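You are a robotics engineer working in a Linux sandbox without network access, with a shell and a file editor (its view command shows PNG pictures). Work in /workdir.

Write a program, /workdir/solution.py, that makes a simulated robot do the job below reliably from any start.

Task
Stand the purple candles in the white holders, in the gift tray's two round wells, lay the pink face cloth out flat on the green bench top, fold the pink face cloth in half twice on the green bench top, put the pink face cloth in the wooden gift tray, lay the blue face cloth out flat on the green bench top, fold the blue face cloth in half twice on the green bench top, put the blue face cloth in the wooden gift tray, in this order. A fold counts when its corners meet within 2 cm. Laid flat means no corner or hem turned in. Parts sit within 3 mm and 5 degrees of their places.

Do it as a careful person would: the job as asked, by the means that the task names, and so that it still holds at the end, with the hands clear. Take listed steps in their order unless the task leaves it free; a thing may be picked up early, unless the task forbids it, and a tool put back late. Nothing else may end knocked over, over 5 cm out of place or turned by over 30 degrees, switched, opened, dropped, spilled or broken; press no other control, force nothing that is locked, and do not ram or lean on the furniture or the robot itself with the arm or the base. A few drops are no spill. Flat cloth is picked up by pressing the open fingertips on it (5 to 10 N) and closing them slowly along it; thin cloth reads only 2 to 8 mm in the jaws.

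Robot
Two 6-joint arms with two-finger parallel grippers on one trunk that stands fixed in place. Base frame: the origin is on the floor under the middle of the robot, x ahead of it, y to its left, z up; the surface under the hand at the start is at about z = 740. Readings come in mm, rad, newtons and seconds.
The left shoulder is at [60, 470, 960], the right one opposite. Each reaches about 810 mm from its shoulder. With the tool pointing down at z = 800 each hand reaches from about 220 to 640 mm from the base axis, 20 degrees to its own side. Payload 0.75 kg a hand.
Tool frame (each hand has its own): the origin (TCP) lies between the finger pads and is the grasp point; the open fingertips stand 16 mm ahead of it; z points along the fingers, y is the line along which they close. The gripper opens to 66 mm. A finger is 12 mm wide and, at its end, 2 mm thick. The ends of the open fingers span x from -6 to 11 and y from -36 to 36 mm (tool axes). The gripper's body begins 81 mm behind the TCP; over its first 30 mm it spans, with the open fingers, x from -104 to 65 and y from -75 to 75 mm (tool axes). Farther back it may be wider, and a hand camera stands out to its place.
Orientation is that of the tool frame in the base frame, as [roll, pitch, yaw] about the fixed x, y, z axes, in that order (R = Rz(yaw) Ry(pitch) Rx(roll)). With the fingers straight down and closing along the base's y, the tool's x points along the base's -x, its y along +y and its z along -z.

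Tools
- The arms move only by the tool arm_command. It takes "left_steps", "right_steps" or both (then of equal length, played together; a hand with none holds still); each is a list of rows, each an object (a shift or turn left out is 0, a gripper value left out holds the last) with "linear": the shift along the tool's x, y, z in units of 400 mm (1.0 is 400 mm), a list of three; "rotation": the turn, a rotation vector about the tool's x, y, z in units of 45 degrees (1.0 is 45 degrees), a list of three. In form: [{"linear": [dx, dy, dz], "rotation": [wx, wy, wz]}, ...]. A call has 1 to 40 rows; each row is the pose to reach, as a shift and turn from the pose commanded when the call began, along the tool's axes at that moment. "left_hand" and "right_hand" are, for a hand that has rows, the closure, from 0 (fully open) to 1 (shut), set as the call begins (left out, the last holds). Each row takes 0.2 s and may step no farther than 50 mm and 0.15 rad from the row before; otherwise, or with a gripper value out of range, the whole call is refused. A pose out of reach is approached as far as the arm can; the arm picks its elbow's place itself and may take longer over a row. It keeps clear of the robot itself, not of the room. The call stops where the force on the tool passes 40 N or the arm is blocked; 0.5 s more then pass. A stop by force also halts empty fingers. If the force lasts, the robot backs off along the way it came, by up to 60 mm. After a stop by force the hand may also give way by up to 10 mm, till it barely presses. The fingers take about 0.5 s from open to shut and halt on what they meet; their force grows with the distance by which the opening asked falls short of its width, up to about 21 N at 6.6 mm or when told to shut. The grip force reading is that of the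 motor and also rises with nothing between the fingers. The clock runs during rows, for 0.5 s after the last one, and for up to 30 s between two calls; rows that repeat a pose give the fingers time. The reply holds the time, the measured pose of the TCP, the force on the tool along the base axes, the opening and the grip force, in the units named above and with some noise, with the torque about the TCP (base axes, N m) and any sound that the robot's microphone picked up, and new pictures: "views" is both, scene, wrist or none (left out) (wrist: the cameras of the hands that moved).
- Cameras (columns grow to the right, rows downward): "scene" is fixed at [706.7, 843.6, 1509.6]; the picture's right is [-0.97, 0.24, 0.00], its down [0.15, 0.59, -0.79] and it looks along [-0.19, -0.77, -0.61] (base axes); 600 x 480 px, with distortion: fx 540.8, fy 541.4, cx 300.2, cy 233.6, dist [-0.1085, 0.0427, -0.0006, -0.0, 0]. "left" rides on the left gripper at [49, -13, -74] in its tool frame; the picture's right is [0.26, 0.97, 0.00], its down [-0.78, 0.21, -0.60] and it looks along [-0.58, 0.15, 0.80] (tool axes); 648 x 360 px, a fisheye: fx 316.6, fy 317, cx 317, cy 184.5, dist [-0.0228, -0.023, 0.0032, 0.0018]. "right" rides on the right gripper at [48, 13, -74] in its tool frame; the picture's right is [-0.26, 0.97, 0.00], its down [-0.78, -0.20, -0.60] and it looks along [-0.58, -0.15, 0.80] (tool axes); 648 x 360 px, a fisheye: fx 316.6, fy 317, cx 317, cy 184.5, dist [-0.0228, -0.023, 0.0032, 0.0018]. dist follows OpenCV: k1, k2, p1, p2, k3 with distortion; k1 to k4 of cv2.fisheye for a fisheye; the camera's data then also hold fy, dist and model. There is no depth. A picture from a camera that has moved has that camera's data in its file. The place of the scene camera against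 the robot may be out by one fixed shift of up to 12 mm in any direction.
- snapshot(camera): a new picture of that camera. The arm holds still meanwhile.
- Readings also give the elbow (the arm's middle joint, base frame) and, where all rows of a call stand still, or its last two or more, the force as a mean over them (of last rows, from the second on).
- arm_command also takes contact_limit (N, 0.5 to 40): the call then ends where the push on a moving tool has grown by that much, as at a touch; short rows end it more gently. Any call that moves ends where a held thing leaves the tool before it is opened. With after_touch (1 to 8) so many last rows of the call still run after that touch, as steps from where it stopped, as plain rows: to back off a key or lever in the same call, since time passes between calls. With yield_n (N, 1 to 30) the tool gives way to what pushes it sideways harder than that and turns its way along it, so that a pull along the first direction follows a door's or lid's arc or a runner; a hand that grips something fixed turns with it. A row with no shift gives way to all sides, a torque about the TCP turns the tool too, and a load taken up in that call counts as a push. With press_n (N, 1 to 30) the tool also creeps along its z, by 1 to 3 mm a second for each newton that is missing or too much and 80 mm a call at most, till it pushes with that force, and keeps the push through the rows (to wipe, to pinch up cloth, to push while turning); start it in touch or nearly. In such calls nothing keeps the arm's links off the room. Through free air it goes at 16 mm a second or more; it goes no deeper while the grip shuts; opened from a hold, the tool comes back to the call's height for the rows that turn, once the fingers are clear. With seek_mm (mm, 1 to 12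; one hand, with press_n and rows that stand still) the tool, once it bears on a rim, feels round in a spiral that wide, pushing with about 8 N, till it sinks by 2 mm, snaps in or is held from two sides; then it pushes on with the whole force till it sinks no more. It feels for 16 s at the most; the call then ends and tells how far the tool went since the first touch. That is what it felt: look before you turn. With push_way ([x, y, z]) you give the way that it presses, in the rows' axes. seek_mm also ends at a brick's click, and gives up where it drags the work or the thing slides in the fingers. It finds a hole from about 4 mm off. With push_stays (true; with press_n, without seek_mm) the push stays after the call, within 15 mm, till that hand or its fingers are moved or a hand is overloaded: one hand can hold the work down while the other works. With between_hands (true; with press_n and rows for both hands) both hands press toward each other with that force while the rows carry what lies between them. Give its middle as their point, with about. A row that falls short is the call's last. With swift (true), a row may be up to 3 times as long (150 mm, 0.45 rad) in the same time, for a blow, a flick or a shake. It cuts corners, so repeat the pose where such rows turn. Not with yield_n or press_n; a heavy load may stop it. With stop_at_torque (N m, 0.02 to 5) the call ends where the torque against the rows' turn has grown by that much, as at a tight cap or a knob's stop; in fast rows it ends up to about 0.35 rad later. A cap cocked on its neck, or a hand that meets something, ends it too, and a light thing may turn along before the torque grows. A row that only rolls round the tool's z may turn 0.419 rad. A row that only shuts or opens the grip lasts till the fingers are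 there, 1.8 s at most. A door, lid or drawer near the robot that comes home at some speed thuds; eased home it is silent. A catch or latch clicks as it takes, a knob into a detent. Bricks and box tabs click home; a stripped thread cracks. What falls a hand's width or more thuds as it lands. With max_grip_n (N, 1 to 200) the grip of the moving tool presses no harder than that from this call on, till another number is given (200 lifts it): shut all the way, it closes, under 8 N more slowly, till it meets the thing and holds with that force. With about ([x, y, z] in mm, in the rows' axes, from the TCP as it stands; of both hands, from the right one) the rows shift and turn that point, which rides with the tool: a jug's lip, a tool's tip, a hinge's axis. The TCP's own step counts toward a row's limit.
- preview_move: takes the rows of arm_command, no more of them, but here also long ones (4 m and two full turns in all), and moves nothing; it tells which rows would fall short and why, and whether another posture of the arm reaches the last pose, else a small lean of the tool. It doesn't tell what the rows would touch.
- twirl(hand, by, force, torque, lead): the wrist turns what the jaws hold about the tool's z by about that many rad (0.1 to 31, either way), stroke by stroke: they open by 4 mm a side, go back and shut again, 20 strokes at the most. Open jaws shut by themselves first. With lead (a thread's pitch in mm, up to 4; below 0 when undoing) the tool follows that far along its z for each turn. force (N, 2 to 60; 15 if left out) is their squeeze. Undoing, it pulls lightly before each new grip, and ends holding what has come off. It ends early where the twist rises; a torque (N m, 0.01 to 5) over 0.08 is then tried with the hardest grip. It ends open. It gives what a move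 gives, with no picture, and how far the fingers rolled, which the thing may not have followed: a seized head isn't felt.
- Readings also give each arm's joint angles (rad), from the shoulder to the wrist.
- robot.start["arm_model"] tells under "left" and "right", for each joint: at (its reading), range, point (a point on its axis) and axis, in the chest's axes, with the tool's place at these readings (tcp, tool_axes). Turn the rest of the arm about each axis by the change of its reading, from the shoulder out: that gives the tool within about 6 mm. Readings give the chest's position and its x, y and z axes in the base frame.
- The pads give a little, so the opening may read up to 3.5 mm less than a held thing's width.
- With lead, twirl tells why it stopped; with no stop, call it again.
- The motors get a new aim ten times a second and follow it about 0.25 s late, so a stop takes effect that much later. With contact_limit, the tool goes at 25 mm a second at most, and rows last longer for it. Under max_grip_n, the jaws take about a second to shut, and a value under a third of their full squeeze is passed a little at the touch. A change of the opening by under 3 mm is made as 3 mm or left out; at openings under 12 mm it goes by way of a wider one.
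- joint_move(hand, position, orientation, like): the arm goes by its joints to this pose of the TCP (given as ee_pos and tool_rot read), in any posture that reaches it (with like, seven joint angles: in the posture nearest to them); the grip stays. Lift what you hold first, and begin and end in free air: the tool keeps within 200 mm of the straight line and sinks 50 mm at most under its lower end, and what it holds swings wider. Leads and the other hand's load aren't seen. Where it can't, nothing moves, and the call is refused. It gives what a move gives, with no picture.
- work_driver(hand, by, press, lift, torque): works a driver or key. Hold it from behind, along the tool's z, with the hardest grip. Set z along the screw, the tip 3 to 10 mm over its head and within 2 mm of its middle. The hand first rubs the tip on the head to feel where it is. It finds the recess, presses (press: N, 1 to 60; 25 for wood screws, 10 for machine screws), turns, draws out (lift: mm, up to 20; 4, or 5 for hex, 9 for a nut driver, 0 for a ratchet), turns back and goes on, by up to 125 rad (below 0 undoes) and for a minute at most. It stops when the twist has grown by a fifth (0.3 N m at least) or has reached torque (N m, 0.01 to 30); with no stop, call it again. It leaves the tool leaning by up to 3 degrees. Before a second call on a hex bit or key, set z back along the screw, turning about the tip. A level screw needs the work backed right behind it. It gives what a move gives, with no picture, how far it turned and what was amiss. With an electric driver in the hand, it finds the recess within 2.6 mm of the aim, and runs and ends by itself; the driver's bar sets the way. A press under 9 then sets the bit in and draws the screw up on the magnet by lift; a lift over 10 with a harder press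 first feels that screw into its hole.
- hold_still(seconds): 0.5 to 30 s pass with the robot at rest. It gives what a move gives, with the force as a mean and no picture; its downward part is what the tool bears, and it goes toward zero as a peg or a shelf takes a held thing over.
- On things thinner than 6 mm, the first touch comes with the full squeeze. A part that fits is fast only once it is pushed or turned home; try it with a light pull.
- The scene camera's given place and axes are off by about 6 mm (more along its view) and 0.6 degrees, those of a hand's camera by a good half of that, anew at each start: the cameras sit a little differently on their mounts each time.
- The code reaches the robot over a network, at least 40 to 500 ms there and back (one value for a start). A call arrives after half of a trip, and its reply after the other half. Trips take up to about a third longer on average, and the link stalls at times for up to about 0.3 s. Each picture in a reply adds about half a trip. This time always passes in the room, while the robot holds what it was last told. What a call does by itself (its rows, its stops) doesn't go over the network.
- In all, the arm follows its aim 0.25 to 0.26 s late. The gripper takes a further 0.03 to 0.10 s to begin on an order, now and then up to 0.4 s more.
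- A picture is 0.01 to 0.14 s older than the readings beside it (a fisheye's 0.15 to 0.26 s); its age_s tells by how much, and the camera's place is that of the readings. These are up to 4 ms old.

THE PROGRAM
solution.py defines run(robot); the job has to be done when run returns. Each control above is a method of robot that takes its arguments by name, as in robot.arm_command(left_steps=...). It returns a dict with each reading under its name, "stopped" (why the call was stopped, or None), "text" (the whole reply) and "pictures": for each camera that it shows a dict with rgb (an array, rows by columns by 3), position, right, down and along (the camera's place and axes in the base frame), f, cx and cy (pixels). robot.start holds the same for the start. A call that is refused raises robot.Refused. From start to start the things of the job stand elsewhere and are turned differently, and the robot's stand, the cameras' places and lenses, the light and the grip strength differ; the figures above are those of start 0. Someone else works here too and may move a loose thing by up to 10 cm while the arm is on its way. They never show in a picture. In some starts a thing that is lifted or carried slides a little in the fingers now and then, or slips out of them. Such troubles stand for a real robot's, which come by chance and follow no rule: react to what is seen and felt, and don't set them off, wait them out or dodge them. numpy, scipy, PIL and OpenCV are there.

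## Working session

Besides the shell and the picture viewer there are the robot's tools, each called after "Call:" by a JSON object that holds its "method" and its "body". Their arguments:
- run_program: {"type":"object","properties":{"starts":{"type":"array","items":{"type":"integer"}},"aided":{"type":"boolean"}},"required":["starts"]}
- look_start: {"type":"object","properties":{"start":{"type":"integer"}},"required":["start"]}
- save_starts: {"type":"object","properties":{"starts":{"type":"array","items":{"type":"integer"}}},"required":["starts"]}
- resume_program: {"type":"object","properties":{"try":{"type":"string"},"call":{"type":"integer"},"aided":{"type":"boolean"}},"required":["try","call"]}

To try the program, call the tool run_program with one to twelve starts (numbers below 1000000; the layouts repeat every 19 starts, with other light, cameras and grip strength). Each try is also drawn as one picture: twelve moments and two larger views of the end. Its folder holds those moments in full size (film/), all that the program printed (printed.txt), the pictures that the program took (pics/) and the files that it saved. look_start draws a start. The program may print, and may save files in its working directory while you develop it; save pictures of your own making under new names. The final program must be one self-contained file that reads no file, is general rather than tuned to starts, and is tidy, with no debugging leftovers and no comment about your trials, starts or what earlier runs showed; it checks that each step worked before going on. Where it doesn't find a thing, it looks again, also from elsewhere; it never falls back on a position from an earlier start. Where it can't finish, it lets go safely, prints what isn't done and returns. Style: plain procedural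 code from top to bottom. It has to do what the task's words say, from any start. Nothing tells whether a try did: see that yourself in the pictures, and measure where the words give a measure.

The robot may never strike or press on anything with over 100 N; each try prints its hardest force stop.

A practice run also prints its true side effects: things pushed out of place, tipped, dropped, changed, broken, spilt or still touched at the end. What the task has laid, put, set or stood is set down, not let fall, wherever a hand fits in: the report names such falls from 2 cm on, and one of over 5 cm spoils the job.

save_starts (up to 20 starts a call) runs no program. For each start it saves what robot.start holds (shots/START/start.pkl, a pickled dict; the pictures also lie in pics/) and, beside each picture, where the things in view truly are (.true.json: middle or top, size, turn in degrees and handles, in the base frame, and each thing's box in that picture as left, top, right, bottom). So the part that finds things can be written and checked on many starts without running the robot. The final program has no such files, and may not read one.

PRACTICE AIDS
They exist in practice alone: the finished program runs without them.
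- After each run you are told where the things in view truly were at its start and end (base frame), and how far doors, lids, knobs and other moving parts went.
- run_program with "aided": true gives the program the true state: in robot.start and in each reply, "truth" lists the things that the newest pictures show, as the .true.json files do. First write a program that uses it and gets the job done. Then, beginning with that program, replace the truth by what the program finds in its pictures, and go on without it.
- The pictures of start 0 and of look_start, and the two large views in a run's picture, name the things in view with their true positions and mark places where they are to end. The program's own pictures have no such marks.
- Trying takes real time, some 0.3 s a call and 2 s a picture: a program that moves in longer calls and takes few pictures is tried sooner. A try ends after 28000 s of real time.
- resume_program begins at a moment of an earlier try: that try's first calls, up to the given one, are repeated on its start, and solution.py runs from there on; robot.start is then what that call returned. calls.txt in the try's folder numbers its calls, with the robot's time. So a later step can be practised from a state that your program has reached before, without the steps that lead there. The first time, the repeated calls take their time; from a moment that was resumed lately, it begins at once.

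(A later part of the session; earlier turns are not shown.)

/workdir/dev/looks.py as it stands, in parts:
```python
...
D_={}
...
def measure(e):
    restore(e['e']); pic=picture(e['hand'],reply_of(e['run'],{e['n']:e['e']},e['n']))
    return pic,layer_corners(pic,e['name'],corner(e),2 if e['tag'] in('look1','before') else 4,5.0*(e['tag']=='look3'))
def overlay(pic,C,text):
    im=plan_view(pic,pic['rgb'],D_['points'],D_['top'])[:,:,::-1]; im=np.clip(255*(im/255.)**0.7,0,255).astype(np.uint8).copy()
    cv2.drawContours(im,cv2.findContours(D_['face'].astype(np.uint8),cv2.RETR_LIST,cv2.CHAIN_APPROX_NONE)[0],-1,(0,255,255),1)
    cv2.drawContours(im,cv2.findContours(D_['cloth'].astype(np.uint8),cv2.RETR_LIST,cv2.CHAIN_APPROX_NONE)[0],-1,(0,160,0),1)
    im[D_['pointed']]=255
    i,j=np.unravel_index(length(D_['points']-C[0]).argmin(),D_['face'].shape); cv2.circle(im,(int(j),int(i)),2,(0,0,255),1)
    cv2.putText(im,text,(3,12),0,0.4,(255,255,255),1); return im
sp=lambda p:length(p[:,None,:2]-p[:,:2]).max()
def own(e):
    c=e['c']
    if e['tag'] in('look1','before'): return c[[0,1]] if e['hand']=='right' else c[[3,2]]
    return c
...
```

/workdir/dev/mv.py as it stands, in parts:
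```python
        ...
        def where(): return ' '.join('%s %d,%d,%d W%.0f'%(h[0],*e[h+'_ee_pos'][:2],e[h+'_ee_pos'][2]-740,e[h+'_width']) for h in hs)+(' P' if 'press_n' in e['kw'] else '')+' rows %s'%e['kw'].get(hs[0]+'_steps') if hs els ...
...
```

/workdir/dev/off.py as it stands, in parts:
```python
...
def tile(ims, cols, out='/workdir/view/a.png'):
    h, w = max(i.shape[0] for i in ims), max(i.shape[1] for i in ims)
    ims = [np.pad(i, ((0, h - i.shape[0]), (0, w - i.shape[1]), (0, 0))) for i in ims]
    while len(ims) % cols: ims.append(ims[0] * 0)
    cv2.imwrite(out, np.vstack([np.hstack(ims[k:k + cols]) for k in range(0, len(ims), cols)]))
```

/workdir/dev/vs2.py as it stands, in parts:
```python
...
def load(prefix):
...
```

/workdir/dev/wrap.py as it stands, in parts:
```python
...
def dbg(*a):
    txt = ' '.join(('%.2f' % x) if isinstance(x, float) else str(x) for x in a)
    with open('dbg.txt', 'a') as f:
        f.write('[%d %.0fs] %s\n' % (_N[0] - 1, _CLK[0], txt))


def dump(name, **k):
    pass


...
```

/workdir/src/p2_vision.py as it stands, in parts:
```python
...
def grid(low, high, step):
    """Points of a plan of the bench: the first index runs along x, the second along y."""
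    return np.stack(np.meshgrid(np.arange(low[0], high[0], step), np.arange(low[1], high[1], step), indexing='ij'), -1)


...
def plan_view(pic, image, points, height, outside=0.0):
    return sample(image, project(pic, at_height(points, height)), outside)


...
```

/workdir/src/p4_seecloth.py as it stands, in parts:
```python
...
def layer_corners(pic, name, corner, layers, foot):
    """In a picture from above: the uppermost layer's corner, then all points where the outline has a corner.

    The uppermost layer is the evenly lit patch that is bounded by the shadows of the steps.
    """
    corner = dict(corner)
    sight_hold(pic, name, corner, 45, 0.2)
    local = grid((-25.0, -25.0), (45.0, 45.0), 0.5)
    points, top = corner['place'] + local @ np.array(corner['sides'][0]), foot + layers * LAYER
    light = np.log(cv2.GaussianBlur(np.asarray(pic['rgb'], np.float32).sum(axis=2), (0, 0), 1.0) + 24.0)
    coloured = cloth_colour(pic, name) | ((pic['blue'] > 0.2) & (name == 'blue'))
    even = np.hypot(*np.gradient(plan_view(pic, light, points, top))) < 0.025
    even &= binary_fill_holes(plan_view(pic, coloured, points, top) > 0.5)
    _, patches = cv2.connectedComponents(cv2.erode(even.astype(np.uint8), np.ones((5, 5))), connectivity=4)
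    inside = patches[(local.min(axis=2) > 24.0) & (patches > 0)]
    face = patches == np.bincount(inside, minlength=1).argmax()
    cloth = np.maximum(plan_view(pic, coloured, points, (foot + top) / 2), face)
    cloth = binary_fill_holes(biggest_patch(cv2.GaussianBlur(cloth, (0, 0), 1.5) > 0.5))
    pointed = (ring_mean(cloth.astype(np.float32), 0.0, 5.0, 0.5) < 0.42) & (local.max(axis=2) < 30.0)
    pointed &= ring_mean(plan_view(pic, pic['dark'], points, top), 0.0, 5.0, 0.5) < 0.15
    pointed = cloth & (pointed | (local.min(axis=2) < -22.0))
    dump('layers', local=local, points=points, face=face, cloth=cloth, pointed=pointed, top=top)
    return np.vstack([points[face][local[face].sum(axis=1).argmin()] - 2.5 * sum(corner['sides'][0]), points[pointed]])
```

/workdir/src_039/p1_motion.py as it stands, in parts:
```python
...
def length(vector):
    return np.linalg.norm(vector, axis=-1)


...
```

View /workdir/view/a.png

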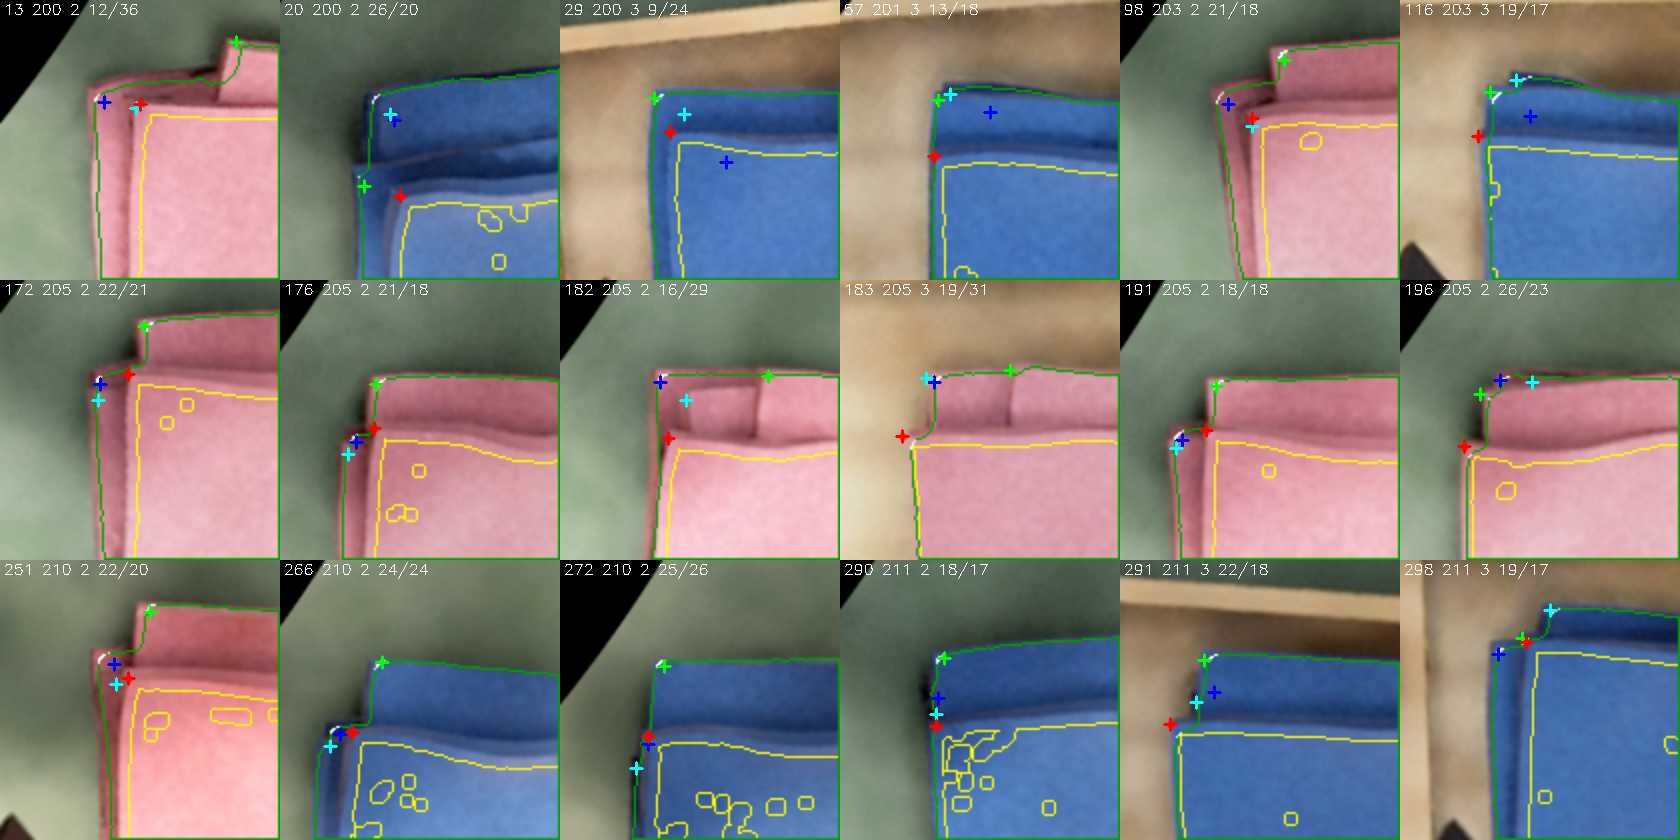

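```bash
cd /workdir/dev; python3 - <<'E'
import pickle,numpy as np
from looks import *
g=lambda v:'%3d,%3d'%(round(v[0]),round(v[1]))
E=pickle.load(open('/tmp/looks039.pkl','rb')); last={}
for k,e in enumerate(E):
    if e['tag']=='look2': last[e['run']]=e
    if e['tag']=='look3':
        a,b=last[e['run']]['c'],e['c']; m=lambda c:c[:,:2]-c[1:,:2].mean(0)
        sc=[l for l in open(e['run']+'/dbg.txt') if 'scooped right' in l and int(l[1:].split()[0])<e['n']][-1]
        print(k,e['run'][-3:],' | '.join(g(x) for x in m(a)),'(%d) -> '%sp(a),' | '.join(g(x) for x in m(b)),'(%d)'%sp(b),'dnr',g(m(b)[0]-m(a)[0]),sc.split('right')[1].strip())
E
cat t81.py | head -40; cat vs2.py | head -60
```

```text
14 200 -16,  5 |  -8,  6 |  16,-12 |  -7,  5 (36) ->  -13,  3 |  -9,  5 |  18, -7 |  -9,  3 (32) dnr   3, -3 z 0.5 depth 34.1 W 8.50 lean 0.05
29 200   8,  3 |   3,  2 |  -6, -5 |   2,  4 (16) ->   13, 13 |   4,  0 |  -3, -5 |   0,  4 (24) dnr   4, 11 z 1.0 depth 33.5 W 12.50 lean -0.20
44 201   3,  2 |   3,  2 |  -3, -2 |   1, -1 (7) ->    6,  0 |   5, -2 |  -3, -1 |  -2,  4 (9) dnr   3, -3 z 3.3 depth 33.6 W 11.30 lean -0.15
57 201   6, -5 |   1,  0 |  -1, -6 |   1,  7 (13) ->   13,  0 |   3, -5 |   0, -4 |  -2, 10 (18) dnr   7,  5 z 3.4 depth 32.2 W 9.70 lean -0.20
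66 202  -6,  0 |  -5,  0 |  -3, -5 |   9,  4 (15) ->    1,  8 |  -1, -1 |  -3, -4 |   5,  4 (12) dnr   7,  8 z -1.7 depth 34.4 W 8.60 lean -0.20
111 203   1, -5 |  -3,  2 |   0, -6 |   2,  3 (9) ->    8,  3 |  -3, -2 |   2, -5 |   0,  6 (12) dnr   7,  8 z 1.8 depth 33.4 W 8.40 lean -0.15
116 203  -1,  1 |  -1,  3 |  -2, -5 |   2,  2 (8) ->    9,  3 |   6, -6 |  -1, -3 |  -4,  8 (17) dnr   9,  2 z 1.8 depth 32.4 W 8.00 lean -0.20
121 203  -4,  3 |  -1,  4 |  -1, -5 |   1,  1 (9) ->   -1,  8 |   1,  2 |   2, -5 |  -2,  2 (13) dnr   2,  5 z 1.8 depth 30.8 W 10.30 lean -0.20
128 204   2,  5 |  -3,  6 |  -2, -6 |   6,  0 (12) ->   11,  5 |   2, -3 |  -2, -4 |   1,  7 (15) dnr   9,  0 z 0.8 depth 32.5 W 8.50 lean -0.15
183 205 -12, -5 |  -5, -1 |  15, -8 |  -9,  9 (29) ->   -3, -3 |  -5, -4 |  16, -5 | -12, 10 (31) dnr  10,  2 z 1.7 depth 33.3 W 7.80 lean -0.10
192 205  -4,  5 |  -5,  7 |   4, -9 |   2,  2 (18) ->    4,  5 |  -1,  1 |   3, -8 |  -1,  6 (14) dnr   8,  0 z 1.4 depth 33.3 W 8.50 lean -0.10
201 206  -5, -8 |  -3, -6 |   2,  3 |   0,  4 (13) ->    1, -4 |   0, -8 |   2,  3 |  -3,  5 (13) dnr   6,  4 z 3.9 depth 34.1 W 9.40 lean -0.05
206 206  -4, -1 |  -3, -1 |  -6, -3 |   9,  5 (17) ->   -3,  4 |  -1, -5 |  -5, -3 |   6,  8 (15) dnr   1,  5 z 4.5 depth 32.7 W 12.20 lean -0.20
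211 207  -8, -3 |  -5,  5 |   3, -4 |   1,  0 (12) ->   -4, -5 |  -3, -1 |   3, -2 |  -1,  3 (8) dnr   4, -2 z 1.5 depth 36.2 W 11.80 lean -0.15
216 207  -2,  3 |   0,  2 |  -2, -4 |   2,  2 (7) ->   -2,  8 |   5, -4 |  -2, -1 |  -3,  6 (13) dnr   0,  5 z 1.7 depth 33.1 W 7.60 lean -0.20
221 208   0, -2 |  -4,  2 |   0, -8 |   4,  5 (13) ->    5,  9 |  -3,  1 |   2, -7 |   2,  6 (16) dnr   5, 11 z 1.7 depth 36.3 W 8.70 lean -0.15
262 210  -1,  1 |   3,  0 |  -3, -6 |   0,  5 (11) ->    9,  2 |   4, -1 |  -1, -7 |  -2,  7 (14) dnr  10,  1 z 4.2 depth 32.9 W 8.20 lean -0.15
279 210  -6,  1 |  -5,  2 |   3, -6 |   1,  3 (11) ->   -5,  1 |  -3, -3 |   5, -5 |  -1,  7 (13) dnr   0,  0 z 4.4 depth 34.5 W 11.20 lean -0.20
286 211  -3,  6 |   0,  5 |  -2, -5 |   1,  1 (11) ->    3,  6 |   2, -3 |  -1, -2 |  -1,  4 (9) dnr   6,  1 z 0.5 depth 31.8 W 8.40 lean 0.05
291 211   0,  0 |   0,  4 |   1,-10 |   0,  7 (17) ->    6, -1 |   2,  2 |   3, -9 |  -4,  8 (18) dnr   6, -1 z 1.2 depth 33.2 W 10.60 lean -0.20
298 211  -2, -6 |   2, -4 |  -2,  3 |   1,  0 (9) ->   -9,  6 |   4, -5 |  -3,  2 |  -2,  3 (17) dnr  -6, 12 z 1.2 depth 33.0 W 7.60 lean -0.20
from looks import *
from t78 import rob
F,S=pickle.load(open('/tmp/folds039.pkl','rb')); rows=[]; Ls={}
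for f in F:
    if 'look2' not in f: continue
    run='/workdir/runs/'+f['run']; D=open(run+'/dbg.txt').read().split('\n')
    if run not in Ls: Ls[run]=load(run)
    L=Ls[run]; na=f['N']['arc2']; nd=f['N']['dragged']; ns=f['N']['sc']
    get=lambda key,a,b:[x for x in D if key in x and a<=int(x[1:].split()[0])<=b]
    sg=nums(get('quiet sight left',na,na)[0].split('left')[1]); seen=sg[4]>=0.55; sighted=sg[:2]+sg[2:4]*seen
    v=nums(get('fold 2 at',na,na+1)[0].split('fold 2 at')[1]); tip=v[:3]; wend=v[3]
    tl=nums(get('] tail',nd,nd)[0].split('tail')[1]); 
    lo=nums(get('] lower',nd,nd+1)[0].split('lower')[1])
    restore(L[na]); tipa=tip_of(rig['left']['pose'])
    sc=[nums(x.split('left')[1]) for x in get('quiet sight left',ns-8,ns)]
    c=f['look2'][:,:2]; a=f['arc2'][:,:2]; d=f['dragged'][:,:2]; f1=f['folds1'][:,:2]
    line=tl[3:5]-sighted; ang=bearing(line)+np.arcsin(38/length(line))-np.pi/2
    rows.append(np.r_[c[3]-c[0]-f['cor']['page'], sighted-a[0], tip[:2]-sighted-f['cor']['page'], c[3]-tip[:2], c[0]-a[0], d[3]-tl[3:5], a[3]-tipa[:2], f['w'],f['depth'],wend,tip[2]-740,ang*100,f1[2]-f1[3],f1[1]-f1[0],seen,lo[2:4]-a[0],sc[1][:2]+sc[1][2:4]-f1[3],int(f['run'][-3:]),length(line)])
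R=np.array(rows); names='nl-nr.x nl-nr.y sight.x sight.y tip-sight.x tip-sight.y nl-tip.x nl-tip.y nrmove.x nrmove.y dragnl.x dragnl.y arcnl.x arcnl.y w depth wend tipz ang Lx Ly Rx Ry seen rlook.x rlook.y held.x held.y start line'.split()
ok=np.abs(R[:,:2]).max(1)<30; R=R[ok]
within=lambda v:np.sqrt(sum(((v[R[:,-2]==s]-v[R[:,-2]==s].mean())**2).sum() for s in set(R[:,-2]))/(len(v)-len(set(R[:,-2]))))
for k,n in enumerate(names): print(n.ljust(12),'%6.1f sd %4.1f within %4.1f  corr x %5.2f y %5.2f'%(R[:,k].mean(),R[:,k].std(),within(R[:,k]),np.corrcoef(R[:,k],R[:,0])[0,1],np.corrcoef(R[:,k],R[:,1])[0,1]))
pickle.dump((R,names),open('/tmp/r81.pkl','wb'))
"""vs2.py RUN: folds and tray scoops"""
import sys, glob, re, ast, numpy as np
from vs import rd, spread
def load(prefix):
    F=[]; S=[]
    for run in sorted(glob.glob(f'/workdir/runs/{prefix}*'),key=lambda r:(r.split('/')[-1][:3],int(r.split('start')[1].split('_')[0]))):
        e=None; s=None; c0=None; last2=None
        for l in open(run+'/dbg.txt'):
            m=re.match(r'\[(\d+) (\d+)s\] (.*)',l)
            if not m: continue
            n,t,x=m.groups(); n=int(n)
            if x.startswith('TRUTH folds 0'):
                c0=rd(x); e=None; s=None; nm=x.split()[3]
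            elif x.startswith('VARIANTS'):
                c=c0; o=np.argsort(c[:,0]); near,far=o[:2],o[2:]
                nr,nl=near[np.argsort(c[near,1])]; fr,fl=far[np.argsort(c[far,1])]
                e=dict(run=run.split('/')[-1],n=n,pw=[],sw=[],N={},V=ast.literal_eval(x[9:]),name=nm); F.append(e); idx=[nr,fr,fl,nl]; e['flat']=c[idx]; s=None
            elif e is None: continue
            elif x.startswith('SCOOPV'):
                s=dict(run=e['run'],n=n,V=ast.literal_eval(x[7:]),before=last2,N={},stop=0); S.append(s)
            elif x.startswith('TRUTH'):
                tag=x.split()[1]+(x.split()[2] if x.split()[1]=='folds' else '')
                c=rd(x)[idx]
                if tag=='folds2': last2=c
                if s is not None:
                    if tag not in s: s[tag]=c; s['N'][tag]=n
                elif tag not in e: e[tag]=c; e['N'][tag]=n
            elif x.startswith('pinched'): e['pw'].append(float(x.split()[-1]))
            elif x.startswith('scooped'):
                d=s if s is not None else e
                d['w']=float(x.split(' W ')[1].split()[0]); d['depth']=float(x.split('depth ')[1].split()[0]); d['z']=float(x.split(' z ')[1].split()[0]); d['lean']=float(x.split()[-1]); d['N']['sc']=n
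            elif x.startswith('goals'): e['g']=ast.literal_eval(x.split('gathered')[1].strip())
            elif x.startswith('lifted W'): s['lw']=float(x.split()[-1])
            elif x.startswith('STOPPED') and 'force' in x and 'as much' not in x: (s if s is not None else e)['stop']=n
            elif 'CARRY FAILED' in x: (s if s is not None else e)['slip']=n
    return F,S
if __name__=='__main__':
    f=lambda v:'%3d,%3d'%(v[0],v[1])
    F,S=load(sys.argv[1])
    for e in sorted(F,key=lambda e:e['V'].get('slack',0)):
        s='%s %3d %s sl%2d '%(e['run'][9:].rjust(3),e['n'],e['name'][0],e['V'].get('slack',0))+' '.join('%.1f'%w for w in e['pw'])
        if 'folds1' in e:
            c=e['folds1']; s+=' g%-8s F1 L %s R %s'%(str(e.get('g')).replace(' ',''),f(c[2]-c[3]),f(c[1]-c[0]))
        if 'w' in e: s+=' | w%.1f'%e['w']
        if 'folds2' in e:
            c=e['folds2']; s+=' '+' '.join(f(c[k]-c[0]) for k in (1,2,3))+' (%d)'%spread(c)
        if 'slip' in e: s+=' SLIP'
        if 'stop' in e: s+=' STOP%d'%e['stop']
        print(s)
    print()
    for e in sorted(S,key=lambda e:(e['V']['s3'],e['V']['grip3'],e['V']['down'],e['V']['up'])):
        V=e['V']; s='%s %3d %s g%3d d%.2f u%.2f (%2d)'%(e['run'][9:].rjust(3),e['n'],V['s3'],V['grip3'],V['down'],V['up'],spread(e['before']))
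        if 'w' in e: s+=' z%4.1f d%4.1f l%.2f w%4.1f'%(e['z'],e['depth'],e['lean'],e['w'])
        if 'lifted' in e: s+=' lw%4.1f z %s (%d)'%(e['lw'],e['lifted'][:,2].astype(int).tolist(),spread(e['lifted']))
        for k in ('folds2','folds3'):
            if k in e: s+=' %s(%d)'%(k,spread(e[k])); break
        if 'slip' in e: s+=' SLIP'
        if e['stop']: s+=' STOP%d'%e['stop']
        print(s)
```

```bash
cd /workdir/dev; cat > t88.py <<'E'
import numpy as np, itertools
from scipy.optimize import minimize
rng=np.random.default_rng(0); N=200000
def t(sd,shape=(N,2)): return rng.standard_t(6,shape)*np.array(sd)/1.22
nL,nR,mL,mR,nfl,nfr,nnl=t([7,7.8]),t([7.3,5.8]),t(2.2),t(2.2),t(4.3),t(2.5),t([5.2,5.5])
mv=t(2.0); m2=t(1.6,(N,4,2)); m3=t(1.6,(N,4,2)); tr=t(1,(N,4,2))*np.array([[3.8,4.2],[2.2,2.2],[1.6,1.6],[2,2]])+np.array([[5,3.5],[1.7,-5],[1,1],[-2.5,3.5]])
sp=lambda p:np.linalg.norm(p[:,:,None]-p[:,None],axis=-1).max((1,2))
ln=lambda v:np.linalg.norm(v,axis=-1)
def visible(c):
    v=np.ones(c.shape[:2],bool)
    for i in range(3):
        for j in range(4):
            if i!=j: v[:,i]&=~((c[:,i,0]>c[:,j,0]-2.5)&(c[:,i,1]>c[:,j,1]-2.5))
    return v
def sim(aL=(-2.5,-11),aR=(3,8),aP=(5,8),ff=0,g1=21,gx=99,g2=18.5,g3=18,pred=0,post=99,step=False):
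    L,R=nL+aL,nR+aR; Lm,Rm=L+mL,R+mR
    p1=(np.maximum(ln(Lm),ln(Rm))+1.5<g1)&(np.abs(Lm[:,0]-aL[0])<gx)
    fr=R*[.83,.65]+[0,-1.5]+nfr; d=L*[.94,-.58]+[-1.6,-17]+nfl; dp=Lm*[.94,-.58]+[-1.6,-17]
    nl=nnl+aP+ff*(0.5*(fr+mv-np.array(aR)*[.83,.65]-[0,-1.5])-0.5*(dp-np.array(aL)*[.94,-.58]-[-1.6,-17])*[.8,1])
    c=np.stack([0*fr,fr,nl+d,nl],1); m=c+m2; m[:,:2]+=mv[:,None]; v=visible(c)
    if step: v[:,2]|=(c[:,2]<c[:,3]-6).any(1)
    guess=m[:,3]+pred*dp; m[:,2]=np.where(v[:,2:3],m[:,2],guess if pred else m[:,3])
    s2=sp(m)+1.5
    p2=(s2<g2)&(sp(m+np.array([[5,3.5],[1.7,-5],[1,1],[-2.5,3.5]]))+1.5<post)
    e=c+tr; m=e+m3; v=visible(e)
    if step: v[:,2]|=(e[:,2]<e[:,3]-6).any(1)
    m=np.where(v[...,None],m,m[:,3:]); p3=sp(m)+1.5<g3
    y1=p1.mean(); y2=p2[p1].mean(); y3=p3[p1&p2].mean(); a=p1&p2&p3
    T=(100+y1*(50+y2*50)+y1*(1-y2)*45+y1*y2*(1-y3)*60)/(y1*y2*y3)
    return 'y %.2f %.2f %.2f T %4.0f badF1 %.3f badF2 %.3f badEnd %.3f any2 %.3f'%(y1,y2,y3,T,(np.maximum(ln(L),ln(R))[a]>20.5).mean(),(sp(c)[a]>20.5).mean(),(sp(e)[a]>20.5).mean(),((sp(e)>20.5)|(sp(c)>20.5))[a].mean())
if __name__=='__main__':
  for kw in [{},dict(ff=1),dict(ff=1,step=True),dict(ff=1,pred=1),dict(ff=1,gx=10),dict(ff=1,post=17),dict(ff=1,post=17,g2=20),dict(ff=1,post=17,g2=20,pred=1,g3=19.5),dict(ff=1,post=15,g2=20,pred=1,g3=19.5),dict(ff=1,post=19,g2=20,pred=1,g3=19.5),
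   dict(ff=1,post=17,g2=20,pred=1,g3=19.5,aP=(7,8)),dict(ff=1,post=17,g2=20,pred=1,g3=19.5,aP=(7,6)),dict(ff=1,post=17,g2=20,pred=1,g3=19.5,aP=(9,8),aL=(-2,-12),aR=(4,9)),dict(ff=1,post=17,g2=20,pred=1,g3=19.5,aP=(9,8),aL=(-2,-13),aR=(3,10)),
   dict(ff=1,post=17,g2=20,pred=1,g3=19.5,aP=(9,8),aL=(0,-10),aR=(3,8)),dict(ff=1,post=17,g2=20,pred=1,g3=19.5,aP=(9,10),aL=(0,-11),aR=(3,9)),dict(ff=1,post=17,g2=20,pred=1,g3=19.5,gx=10,aP=(8,8)),dict(ff=0,post=17,g2=20,pred=1,g3=19.5,aP=(8,8))]:
    print(sim(**kw),kw)
E
python3 t88.py
```

```text
y 0.73 0.45 0.52 T 1057 badF1 0.019 badF2 0.013 badEnd 0.070 any2 0.075 {}
y 0.73 0.50 0.54 T  913 badF1 0.020 badF2 0.009 badEnd 0.084 any2 0.087 {'ff': 1}
y 0.73 0.48 0.50 T 1021 badF1 0.021 badF2 0.005 badEnd 0.066 any2 0.069 {'ff': 1, 'step': True}
y 0.73 0.48 0.54 T  945 badF1 0.020 badF2 0.007 badEnd 0.082 any2 0.085 {'ff': 1, 'pred': 1}
y 0.66 0.52 0.55 T  934 badF1 0.020 badF2 0.007 badEnd 0.078 any2 0.081 {'ff': 1, 'gx': 10}
y 0.73 0.22 0.71 T 1538 badF1 0.025 badF2 0.008 badEnd 0.042 any2 0.045 {'ff': 1, 'post': 17}
y 0.73 0.23 0.70 T 1477 badF1 0.025 badF2 0.009 badEnd 0.042 any2 0.046 {'ff': 1, 'post': 17, 'g2': 20}
y 0.73 0.20 0.81 T 1439 badF1 0.025 badF2 0.008 badEnd 0.044 any2 0.048 {'ff': 1, 'post': 17, 'g2': 20, 'pred': 1, 'g3': 19.5}
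y 0.73 0.09 0.87 T 2869 badF1 0.031 badF2 0.006 badEnd 0.032 any2 0.035 {'ff': 1, 'post': 15, 'g2': 20, 'pred': 1, 'g3': 19.5}
y 0.73 0.34 0.75 T  951 badF1 0.021 badF2 0.009 badEnd 0.059 any2 0.064 {'ff': 1, 'post': 19, 'g2': 20, 'pred': 1, 'g3': 19.5}
y 0.73 0.21 0.80 T 1422 badF1 0.026 badF2 0.011 badEnd 0.039 any2 0.046 {'ff': 1, 'post': 17, 'g2': 20, 'pred': 1, 'g3': 19.5, 'aP': (7, 8)}
y 0.73 0.23 0.83 T 1217 badF1 0.025 badF2 0.011 badEnd 0.042 any2 0.049 {'ff': 1, 'post': 17, 'g2': 20, 'pred': 1, 'g3': 19.5, 'aP': (7, 6)}
y 0.69 0.22 0.80 T 1367 badF1 0.031 badF2 0.016 badEnd 0.035 any2 0.046 {'ff': 1, 'post': 17, 'g2': 20, 'pred': 1, 'g3': 19.5, 'aP': (9, 8), 'aL': (-2, -12), 'aR': (4, 9)}
y 0.64 0.24 0.81 T 1307 badF1 0.035 badF2 0.019 badEnd 0.035 any2 0.048 {'ff': 1, 'post': 17, 'g2': 20, 'pred': 1, 'g3': 19.5, 'aP': (9, 8), 'aL': (-2, -13), 'aR': (3, 10)}
y 0.77 0.18 0.79 T 1618 badF1 0.023 badF2 0.021 badEnd 0.041 any2 0.054 {'ff': 1, 'post': 17, 'g2': 20, 'pred': 1, 'g3': 19.5, 'aP': (9, 8), 'aL': (0, -10), 'aR': (3, 8)}
y 0.73 0.17 0.77 T 1842 badF1 0.028 badF2 0.025 badEnd 0.043 any2 0.057 {'ff': 1, 'post': 17, 'g2': 20, 'pred': 1, 'g3': 19.5, 'aP': (9, 10), 'aL': (0, -11), 'aR': (3, 9)}
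y 0.66 0.22 0.80 T 1432 badF1 0.026 badF2 0.013 badEnd 0.037 any2 0.046 {'ff': 1, 'post': 17, 'g2': 20, 'pred': 1, 'g3': 19.5, 'gx': 10, 'aP': (8, 8)}
y 0.73 0.17 0.80 T 1674 badF1 0.024 badF2 0.013 badEnd 0.035 any2 0.042 {'ff': 0, 'post': 17, 'g2': 20, 'pred': 1, 'g3': 19.5, 'aP': (8, 8)}
```

```bash
cd /workdir/dev; python3 - <<'E'
import pickle,numpy as np,vs2
np.set_printoptions(precision=1,suppress=True,linewidth=200)
F,S=vs2.load('039')
g=lambda v:'%3d,%3d,%2d'%(round(v[0]),round(v[1]),round(v[2]))
A=[]
for s in S:
    if 'scooped' not in s or 'folds3' not in s: continue
    a,b,c=s['before'].astype(float),s['scooped'].astype(float),s['folds3'].astype(float)
    d=b-a; d[:,2]=b[:,2]; e=c-c[1:].mean(0)-(a-a[1:].mean(0)); e[:,2]=c[:,2]
    print(s['run'][-3:],s['N']['scooped'],'scoop',' | '.join(g(x) for x in d),' end',' | '.join(g(x) for x in e),'w',s['w'],'lean',s['lean'],'z',s['z']); A.append(np.r_[d.ravel(),e.ravel(),s['w'],s['lean'],s['z'],a[0,:2]-a[1:,:2].mean(0)])
A=np.array(A); print(A.mean(0)); print(A.std(0)); C=np.corrcoef(A.T); np.set_printoptions(precision=2); print(C[12]); print(C[13])
E
```

```text
200 391 scoop  11, 11, 8 |   6, 13,13 |   2, 20,28 |   5, 17,26  end   3, -3,11 |  -1, -2,16 |   2,  4,28 |  -2, -3,25 w 8.5 lean 0.05 z 0.5
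200 701 scoop  13, 13, 3 |  12,  8, 6 |  15,  7, 6 |   5,  8,29  end   4, 11, 8 |   0, -1, 8 |   2,  1,11 |  -3,  1,24 w 12.5 lean -0.2 z 1.0
201 499 scoop  23,  8, 2 |  19,  3, 7 |  15,  2,11 |   9,  7,38  end   3, -3, 8 |   2, -5,14 |   0,  0,19 |  -3,  4,30 w 11.3 lean -0.15 z 3.3
201 767 scoop  18, 14, 6 |   7, 10,14 |   7, 11,21 |   9,  8,31  end   7,  5, 8 |   2, -5,16 |   1,  2,21 |  -3,  3,32 w 9.7 lean -0.2 z 3.4
202 279 scoop  14, 16, 4 |   7, 15,11 |   4, 15,19 |   9, 20,37  end   7,  8, 8 |   4, -1,13 |   0,  1,18 |  -4,  0,35 w 8.6 lean -0.2 z -1.7
203 383 scoop  15, 19, 5 |   6, 19,13 |   6, 20,24 |   8, 16,28  end   7,  8, 8 |   0, -4,16 |   2,  1,21 |  -2,  3,26 w 8.4 lean -0.15 z 1.8
203 470 scoop  10, 14, 3 |   8, 15,12 |   7, 17,21 |   7, 17,30  end   9,  2, 8 |   6, -9,15 |   0,  2,20 |  -7,  6,28 w 8.0 lean -0.2 z 1.8
203 566 scoop   9, 11, 3 |   8,  9, 9 |  10,  9,19 |   5,  9,24  end   2,  5, 8 |   1, -2,13 |   2,  0,20 |  -4,  1,27 w 10.3 lean -0.2 z 1.8
204 259 scoop  12, 10, 3 |   6,  9,10 |   6, 11,20 |   4, 11,27  end   9,  0, 8 |   5, -9,14 |   0,  2,24 |  -5,  7,30 w 8.5 lean -0.15 z 0.8
205 498 scoop  17, 17, 9 |   2, 14,19 |  -1, 19,27 |  -1, 11,26  end  10,  2, 8 |   1, -3,16 |   2,  3,24 |  -2,  1,24 w 7.8 lean -0.1 z 1.7
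205 740 scoop  13,  2, 3 |   9,  3, 9 |  13, 10, 3 |   8,  5,26  end   8,  0, 8 |   4, -6,13 |  -1,  1,16 |  -3,  4,28 w 8.5 lean -0.1 z 1.4
206 305 scoop  12, 17, 3 |   6, 14, 9 |   3, 14,15 |   4, 13,26  end   6,  4, 8 |   3, -2,13 |   0,  0,20 |  -3,  1,26 w 9.4 lean -0.05 z 3.9
206 393 scoop  23,  9, 2 |  23,  4, 7 |   7,  2,25 |   6,  6,34  end   1,  5, 8 |   2, -4,15 |   1,  0,20 |  -3,  3,30 w 12.2 lean -0.2 z 4.5
207 306 scoop  22,  8, 3 |   9,  2,16 |   4, 15,36 |   8, 17,47  end   4, -2, 8 |   2, -6,14 |   0,  2,20 |  -2,  3,29 w 11.8 lean -0.15 z 1.5
207 393 scoop  13, 11, 3 |  12, 10,11 |   9, 11,20 |   9, 11,31  end   0,  5, 8 |   5, -6,13 |   0,  3,18 |  -5,  4,30 w 7.6 lean -0.2 z 1.7
208 201 scoop  17, 17, 6 |  10, 16,14 |  10, 18,26 |  11, 17,32  end   5, 11, 8 |   1, -1,12 |   2,  1,17 |  -2,  1,27 w 8.7 lean -0.15 z 1.7
210 632 scoop  16,  9, 3 |   9, 10,10 |  15,  9,13 |   5, 10,23  end  10,  1, 8 |   1, -1,15 |   2, -1,19 |  -2,  2,26 w 8.2 lean -0.15 z 4.2
210 950 scoop  24,  4, 3 |  15,  2,22 |   7,  8,31 |   8, 12,40  end   0,  0, 8 |   1, -5,17 |   1,  1,20 |  -3,  4,33 w 11.2 lean -0.2 z 4.4
211 351 scoop  13,  6, 7 |   8,  8,16 |   8, 11,26 |   5, 11,30  end   6,  1, 8 |   2, -7,18 |   1,  4,24 |  -2,  4,29 w 8.4 lean 0.05 z 0.5
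211 428 scoop  12,  4, 3 |   4,  3, 8 |   9,  7, 5 |   1,  2,23  end   6, -1, 8 |   2, -2,14 |   2,  1,16 |  -4,  1,27 w 10.6 lean -0.2 z 1.2
211 566 scoop  18, 12, 6 |  13, 12,19 |   7, 12,23 |   8, 12,30  end  -6, 12,11 |   3, -1,19 |   0, -1,22 |  -2,  3,27 w 7.6 lean -0.2 z 1.2
[15.5 11.   4.2  9.5  9.5 12.1  7.8 11.8 20.   6.3 11.4 30.4  4.8  3.4  8.3  2.2 -3.9 14.5  0.9  1.3 19.9 -3.1  2.6 28.2  9.4 -0.1  1.9 -2.6  0. ]
[4.4 4.6 2.  4.8 5.  4.2 4.2 5.1 8.4 2.8 4.5 5.9 3.8 4.3 0.9 1.8 2.5 2.3 1.  1.4 3.4 1.2 2.1 2.8 1.5 0.1 1.5 5.4 4. ]
[-0.35  0.17  0.06 -0.59  0.23 -0.24 -0.06  0.29 -0.24 -0.34  0.05 -0.31  1.   -0.31 -0.54  0.1  -0.23 -0.22  0.08  0.28 -0.   -0.21  0.09 -0.12 -0.21  0.21 -0.1   0.06  0.09]
[-0.08  0.61  0.1   0.11  0.53 -0.01  0.08  0.14 -0.03  0.32  0.21 -0.08 -0.31  1.    0.08 -0.07  0.43 -0.23  0.09 -0.47 -0.37  0.03 -0.21 -0.09 -0.1  -0.41 -0.16  0.38 -0.4 ]
```

```bash
cd /workdir/dev; cat > t89.py <<'E'
import numpy as np
from scipy.optimize import minimize
rng=np.random.default_rng(0); N=60000
def t(sd,shape=(N,2)): return rng.standard_t(8,shape)*np.array(sd)/1.155
nL,nR,mL,mR,nfl,nfr,nnl=t([7,7.8]),t([7.3,5.8]),t(2.0),t(2.0),t(4.3),t(2.5),t([5.2,5.5])
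TR=np.array([[4.8,3.4],[2.2,-3.9],[.9,1.3],[-3.1,2.6]])
mv=t(1.5); m2=t(1.3,(N,4,2)); m3=t(1.3,(N,4,2)); tr=rng.normal(size=(N,4,2))*np.array([[3.7,4.2],[1.8,2.5],[1.,1.4],[1.2,2.1]])+TR
I,J=np.triu_indices(4,1)
sp=lambda p:np.sqrt(((p[:,I]-p[:,J])**2).sum(-1).max(1))
ln=lambda v:np.linalg.norm(v,axis=-1)
def visible(c):
    v=np.ones(c.shape[:2],bool)
    for i in range(3):
        for j in range(4):
            if i!=j: v[:,i]&=~((c[:,i,0]>c[:,j,0]-2.5)&(c[:,i,1]>c[:,j,1]-2.5))
    return v
def sim(aL=(-2.5,-11),aR=(3,8),aP=(5,8),ff=(0,0),g1=21,g2=19.5,g3=19,pred=0,push=(0,0),step=False,raw=False):
    L,R=nL+aL,nR+aR; Lm,Rm=L+mL,R+mR
    p1=(np.maximum(ln(Lm),ln(Rm))+1.5<g1)
    fr=R*[.83,.65]+[0,-1.5]+nfr; d=L*[.94,-.58]+[-1.6,-17]+nfl; dp=Lm*[.94,-.58]+[-1.6,-17]
    nl=nnl+aP+ff[0]*(Rm-aR)*[.83,.65]-ff[1]*(Lm-aL)*[.94,-.58]
    c=np.stack([0*fr,fr,nl+d,nl],1); m=c+m2; m[:,:2]+=mv[:,None]; v=visible(c)
    if step: v[:,2]|=(c[:,2]<c[:,3]-6).any(1)
    guess=m[:,3]+pred*dp; m[:,2]=np.where(v[:,2:3],m[:,2],guess)
    mp=m.copy(); mp[:,0]+=push
    p2=np.maximum(sp(m),sp(mp))+1.5<g2
    e=c+tr; m=e+m3; v=visible(e)
    if step: v[:,2]|=(e[:,2]<e[:,3]-6).any(1)
    m=np.where(v[...,None],m,m[:,3:]); p3=sp(m)+1.5<g3
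    y1=p1.mean(); y2=p2[p1].mean(); y3=p3[p1&p2].mean(); a=p1&p2&p3
    T=(100+y1*(50+y2*50)+y1*(1-y2)*45+y1*y2*(1-y3)*60)/(y1*y2*y3); bad=((sp(e)>20.5)|(sp(c)>20.5))[a].mean()
    if raw: return T,bad
    return 'y %.2f %.2f %.2f T %4.0f badF1 %.3f badF2 %.3f badEnd %.3f (>23 %.3f) any2 %.3f'%(y1,y2,y3,T,(np.maximum(ln(L),ln(R))[a]>20.5).mean(),(sp(c)[a]>20.5).mean(),(sp(e)[a]>20.5).mean(),(sp(e)[a]>23).mean(),bad)
if __name__=='__main__':
  for kw in [{},dict(ff=(.3,.5)),dict(ff=(.3,.5),step=True),dict(ff=(.3,.5),pred=1),dict(ff=(.3,.5),pred=1,push=(7,5)),dict(ff=(.3,.5),pred=1,push=(9,6)),dict(ff=(.3,.5),pred=1,push=(7,5),step=True)]: print(sim(**kw),kw)
  def un(x): return dict(aL=x[:2],aR=x[2:4],aP=x[4:6],ff=x[6:8]/10,push=x[8:10],g2=x[10],g3=x[11],pred=1,step=True)
  for lam in (10000,25000):
    best=np.array([-2.5,-11,3,8,6,8,3,5,7,5,19.5,19.5]); f=lambda x:(lambda T,b:T+lam*b)(*sim(raw=True,**un(x))); sd=np.ones(12)*1.5
    for it in range(9):
        X=best+rng.normal(size=(36,12))*sd; y=np.array([f(x) for x in X]); top=X[np.argsort(y)[:8]]; best=top.mean(0); sd=.6*sd+.4*top.std(0)
    print(lam,best.round(1),sim(**un(best)))
E
time python3 t89.py
```

```text
y 0.73 0.53 0.67 T  693 badF1 0.016 badF2 0.014 badEnd 0.063 (>23 0.020) any2 0.069 {}
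y 0.73 0.55 0.68 T  654 badF1 0.017 badF2 0.009 badEnd 0.069 (>23 0.024) any2 0.073 {'ff': (0.3, 0.5)}
y 0.73 0.54 0.65 T  693 badF1 0.017 badF2 0.005 badEnd 0.056 (>23 0.019) any2 0.059 {'ff': (0.3, 0.5), 'step': True}
y 0.73 0.54 0.68 T  671 badF1 0.017 badF2 0.007 badEnd 0.068 (>23 0.023) any2 0.071 {'ff': (0.3, 0.5), 'pred': 1}
y 0.73 0.47 0.68 T  753 badF1 0.018 badF2 0.007 badEnd 0.053 (>23 0.015) any2 0.056 {'ff': (0.3, 0.5), 'pred': 1, 'push': (7, 5)}
y 0.73 0.42 0.68 T  842 badF1 0.019 badF2 0.007 badEnd 0.048 (>23 0.014) any2 0.051 {'ff': (0.3, 0.5), 'pred': 1, 'push': (9, 6)}
y 0.73 0.48 0.65 T  782 badF1 0.018 badF2 0.004 badEnd 0.040 (>23 0.011) any2 0.042 {'ff': (0.3, 0.5), 'pred': 1, 'push': (7, 5), 'step': True}
10000 [ -2.1 -12.8   2.3   9.4   7.    5.8   4.3   2.2   8.3   4.4  20.   19.9] y 0.66 0.49 0.80 T  649 badF1 0.024 badF2 0.009 badEnd 0.028 (>23 0.007) any2 0.035
25000 [ -2.7 -14.4   1.9  10.6   8.1   5.3   3.6   2.9   7.6   7.2  19.4  19.2] y 0.58 0.41 0.80 T  839 badF1 0.035 badF2 0.008 badEnd 0.017 (>23 0.005) any2 0.023
real	1m1.666s
user	0m51.961s
sys	0m9.619s
```

```bash
cd /workdir; python3 - <<'E'
def sub(f,a,b):
    s=open(f).read(); assert s.count(a)==1,(f,a,s.count(a)); open(f,'w').write(s.replace(a,b))
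p='src/p4_seecloth.py'
sub(p,"local = grid((-25.0, -25.0), (45.0, 45.0), 0.5)","local = grid((-25.0, -25.0), (50.0, 50.0), 0.5)")
sub(p,"(local.max(axis=2) < 30.0)","(local.max(axis=2) < 40.0)")
sub(p,"""    dump('layers', local=local, points=points, face=face, cloth=cloth, pointed=pointed, top=top)
""","""    dump('layers', local=local, points=points, face=face, cloth=cloth, pointed=pointed, top=top, patches=patches, light=plan_view(pic, light, points, top))
""")
E
cd dev; cat > t90.py <<'E'
from looks import *
E=pickle.load(open('/tmp/looks%s.pkl'%sys.argv[1],'rb')); ims=[]; X=[]; P=[]
for k,e in enumerate(E):
    if e['tag'] not in sys.argv[2].split(','): continue
    pic,C=measure(e); c=own(e); t=sp(c); P.append((k,e['tag'],C,c,dict(D_)))
    im=overlay(pic,C,'%d %d/%d'%(k,sp(C),t))
    for q,col in zip(c,[(255,0,0),(255,255,0),(0,255,0),(0,0,255)]):
        p=q[:2]-c[-1,:2]+C[0]; i,j=np.unravel_index(length(D_['points']-p).argmin(),D_['face'].shape); cv2.drawMarker(im,(int(j),int(i)),col,0,7,1)
    cv2.drawContours(im,cv2.findContours(((D_['patches']>0)&~D_['face']).astype(np.uint8),cv2.RETR_LIST,cv2.CHAIN_APPROX_NONE)[0],-1,(255,255,255),1)
    ims.append(im)
pickle.dump(P,open('/tmp/p90.pkl','wb')); tile(ims[:70],10)
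E
python3 t90.py 039 look2,look3
```

```text
(no output)
```

View /workdir/view/a.png

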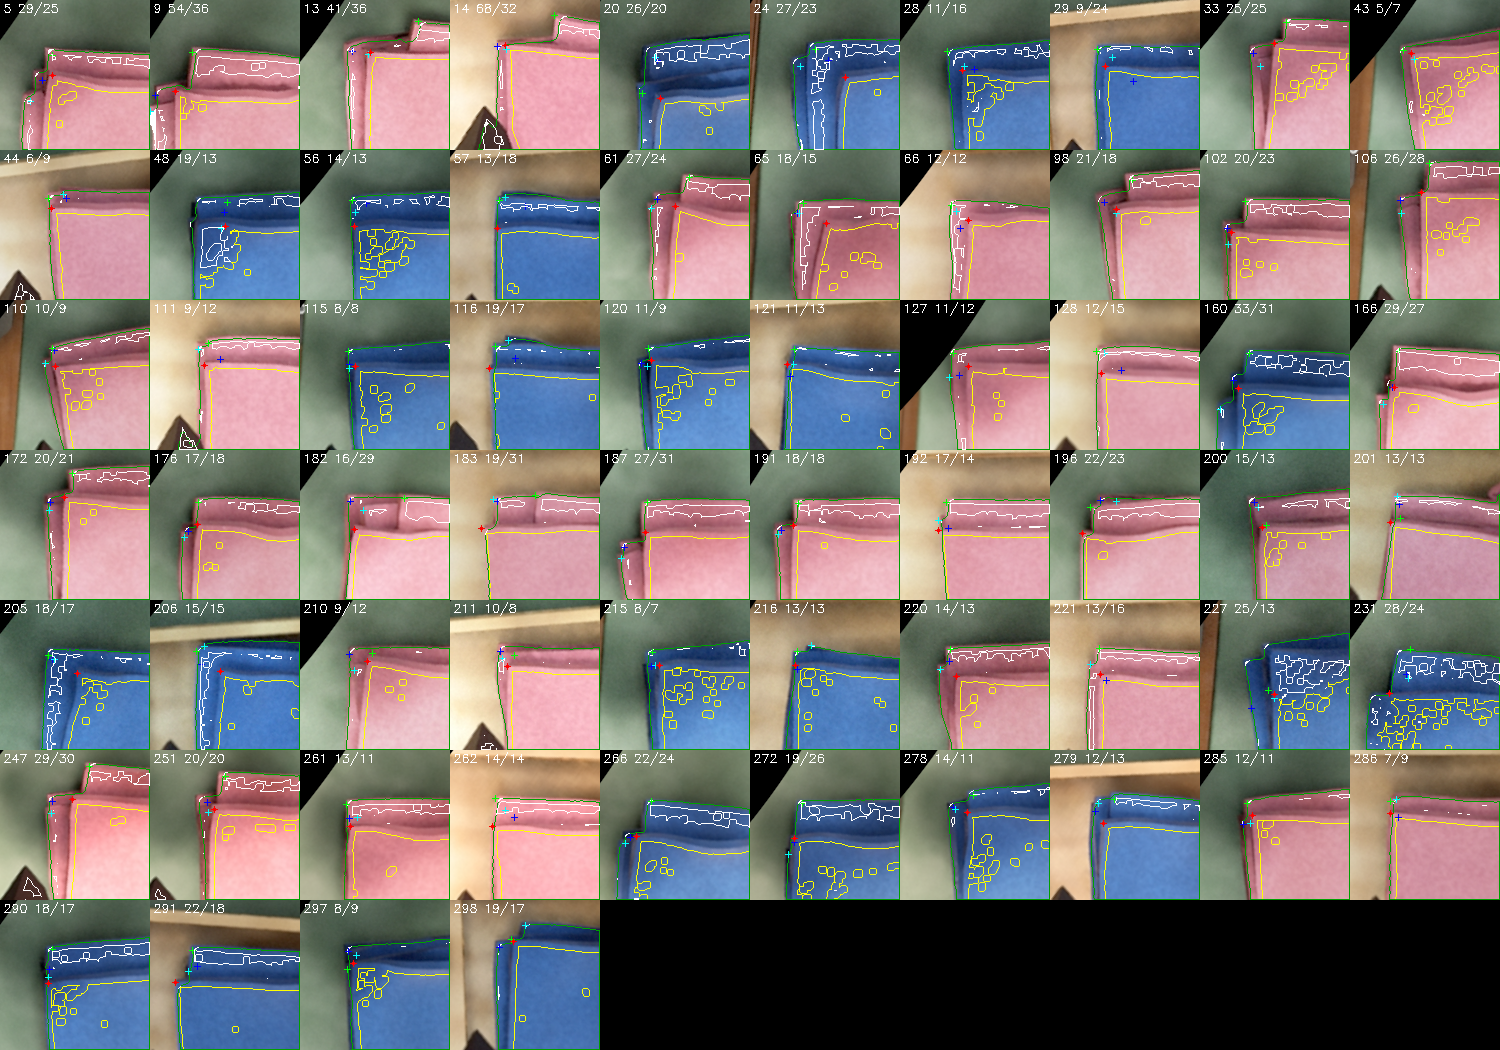

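```bash
cd /workdir/dev; cat > t91.py <<'E'
from off import *
P=pickle.load(open('/tmp/p90.pkl','rb')); out=[]
for k,tag,C,c,D in P:
    face,cloth,local,light,points=D['face'],D['cloth'],D['local'],D['light'],D['points']
    tip=local[face][local[face].sum(1).argmin()]
    strip=cv2.erode(cloth.astype(np.uint8),np.ones((5,5)))>0
    strip&=(local[...,0]<tip[0]-5.0)&(local[...,1]>tip[1]+4.0)&(local[...,1]<44)
    rise=np.roll(light,-3,axis=1)-np.roll(light,3,axis=1)
    n=strip.sum(0); s=(rise*strip).sum(0)/np.maximum(n,10)
    j=s.argmax(); out.append((s[j],k,tag,n[j],local[0,j,1]-tip[1],(c[2]-c[3])[:2]))
for o in sorted(out,key=lambda o:-o[0])[:14]: print('%.3f'%o[0],*o[1:])
print([(o[1],round(o[0],3),o[5]) for o in out if o[5][0]>8])
E
python3 t91.py
```

```text
0.541 182 look2 25 20.5 [ 24. -17.]
0.524 98 look2 12 4.5 [  7. -15.]
0.383 183 look3 24 25.0 [ 28. -15.]
0.369 13 look2 4 17.5 [ 23. -17.]
0.266 102 look2 4 5.0 [  6. -16.]
0.168 196 look2 17 4.5 [  3. -13.]
0.150 211 look3 11 10.0 [ 4. -5.]
0.113 216 look3 9 12.5 [ 1. -7.]
0.103 205 look2 15 11.5 [-15.  -8.]
0.096 215 look2 14 28.5 [-4. -6.]
0.095 285 look2 17 38.0 [-3. -6.]
0.093 297 look2 16 38.5 [-3.  3.]
0.083 9 look2 9 7.0 [  7. -20.]
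0.080 65 look2 16 23.0 [-12.  -9.]
[(13, np.float64(0.369), array([ 23., -17.])), (14, np.float64(0.024), array([ 27., -10.])), (182, np.float64(0.541), array([ 24., -17.])), (183, np.float64(0.383), array([ 28., -15.])), (231, np.float64(0.017), array([  9., -23.]))]
```

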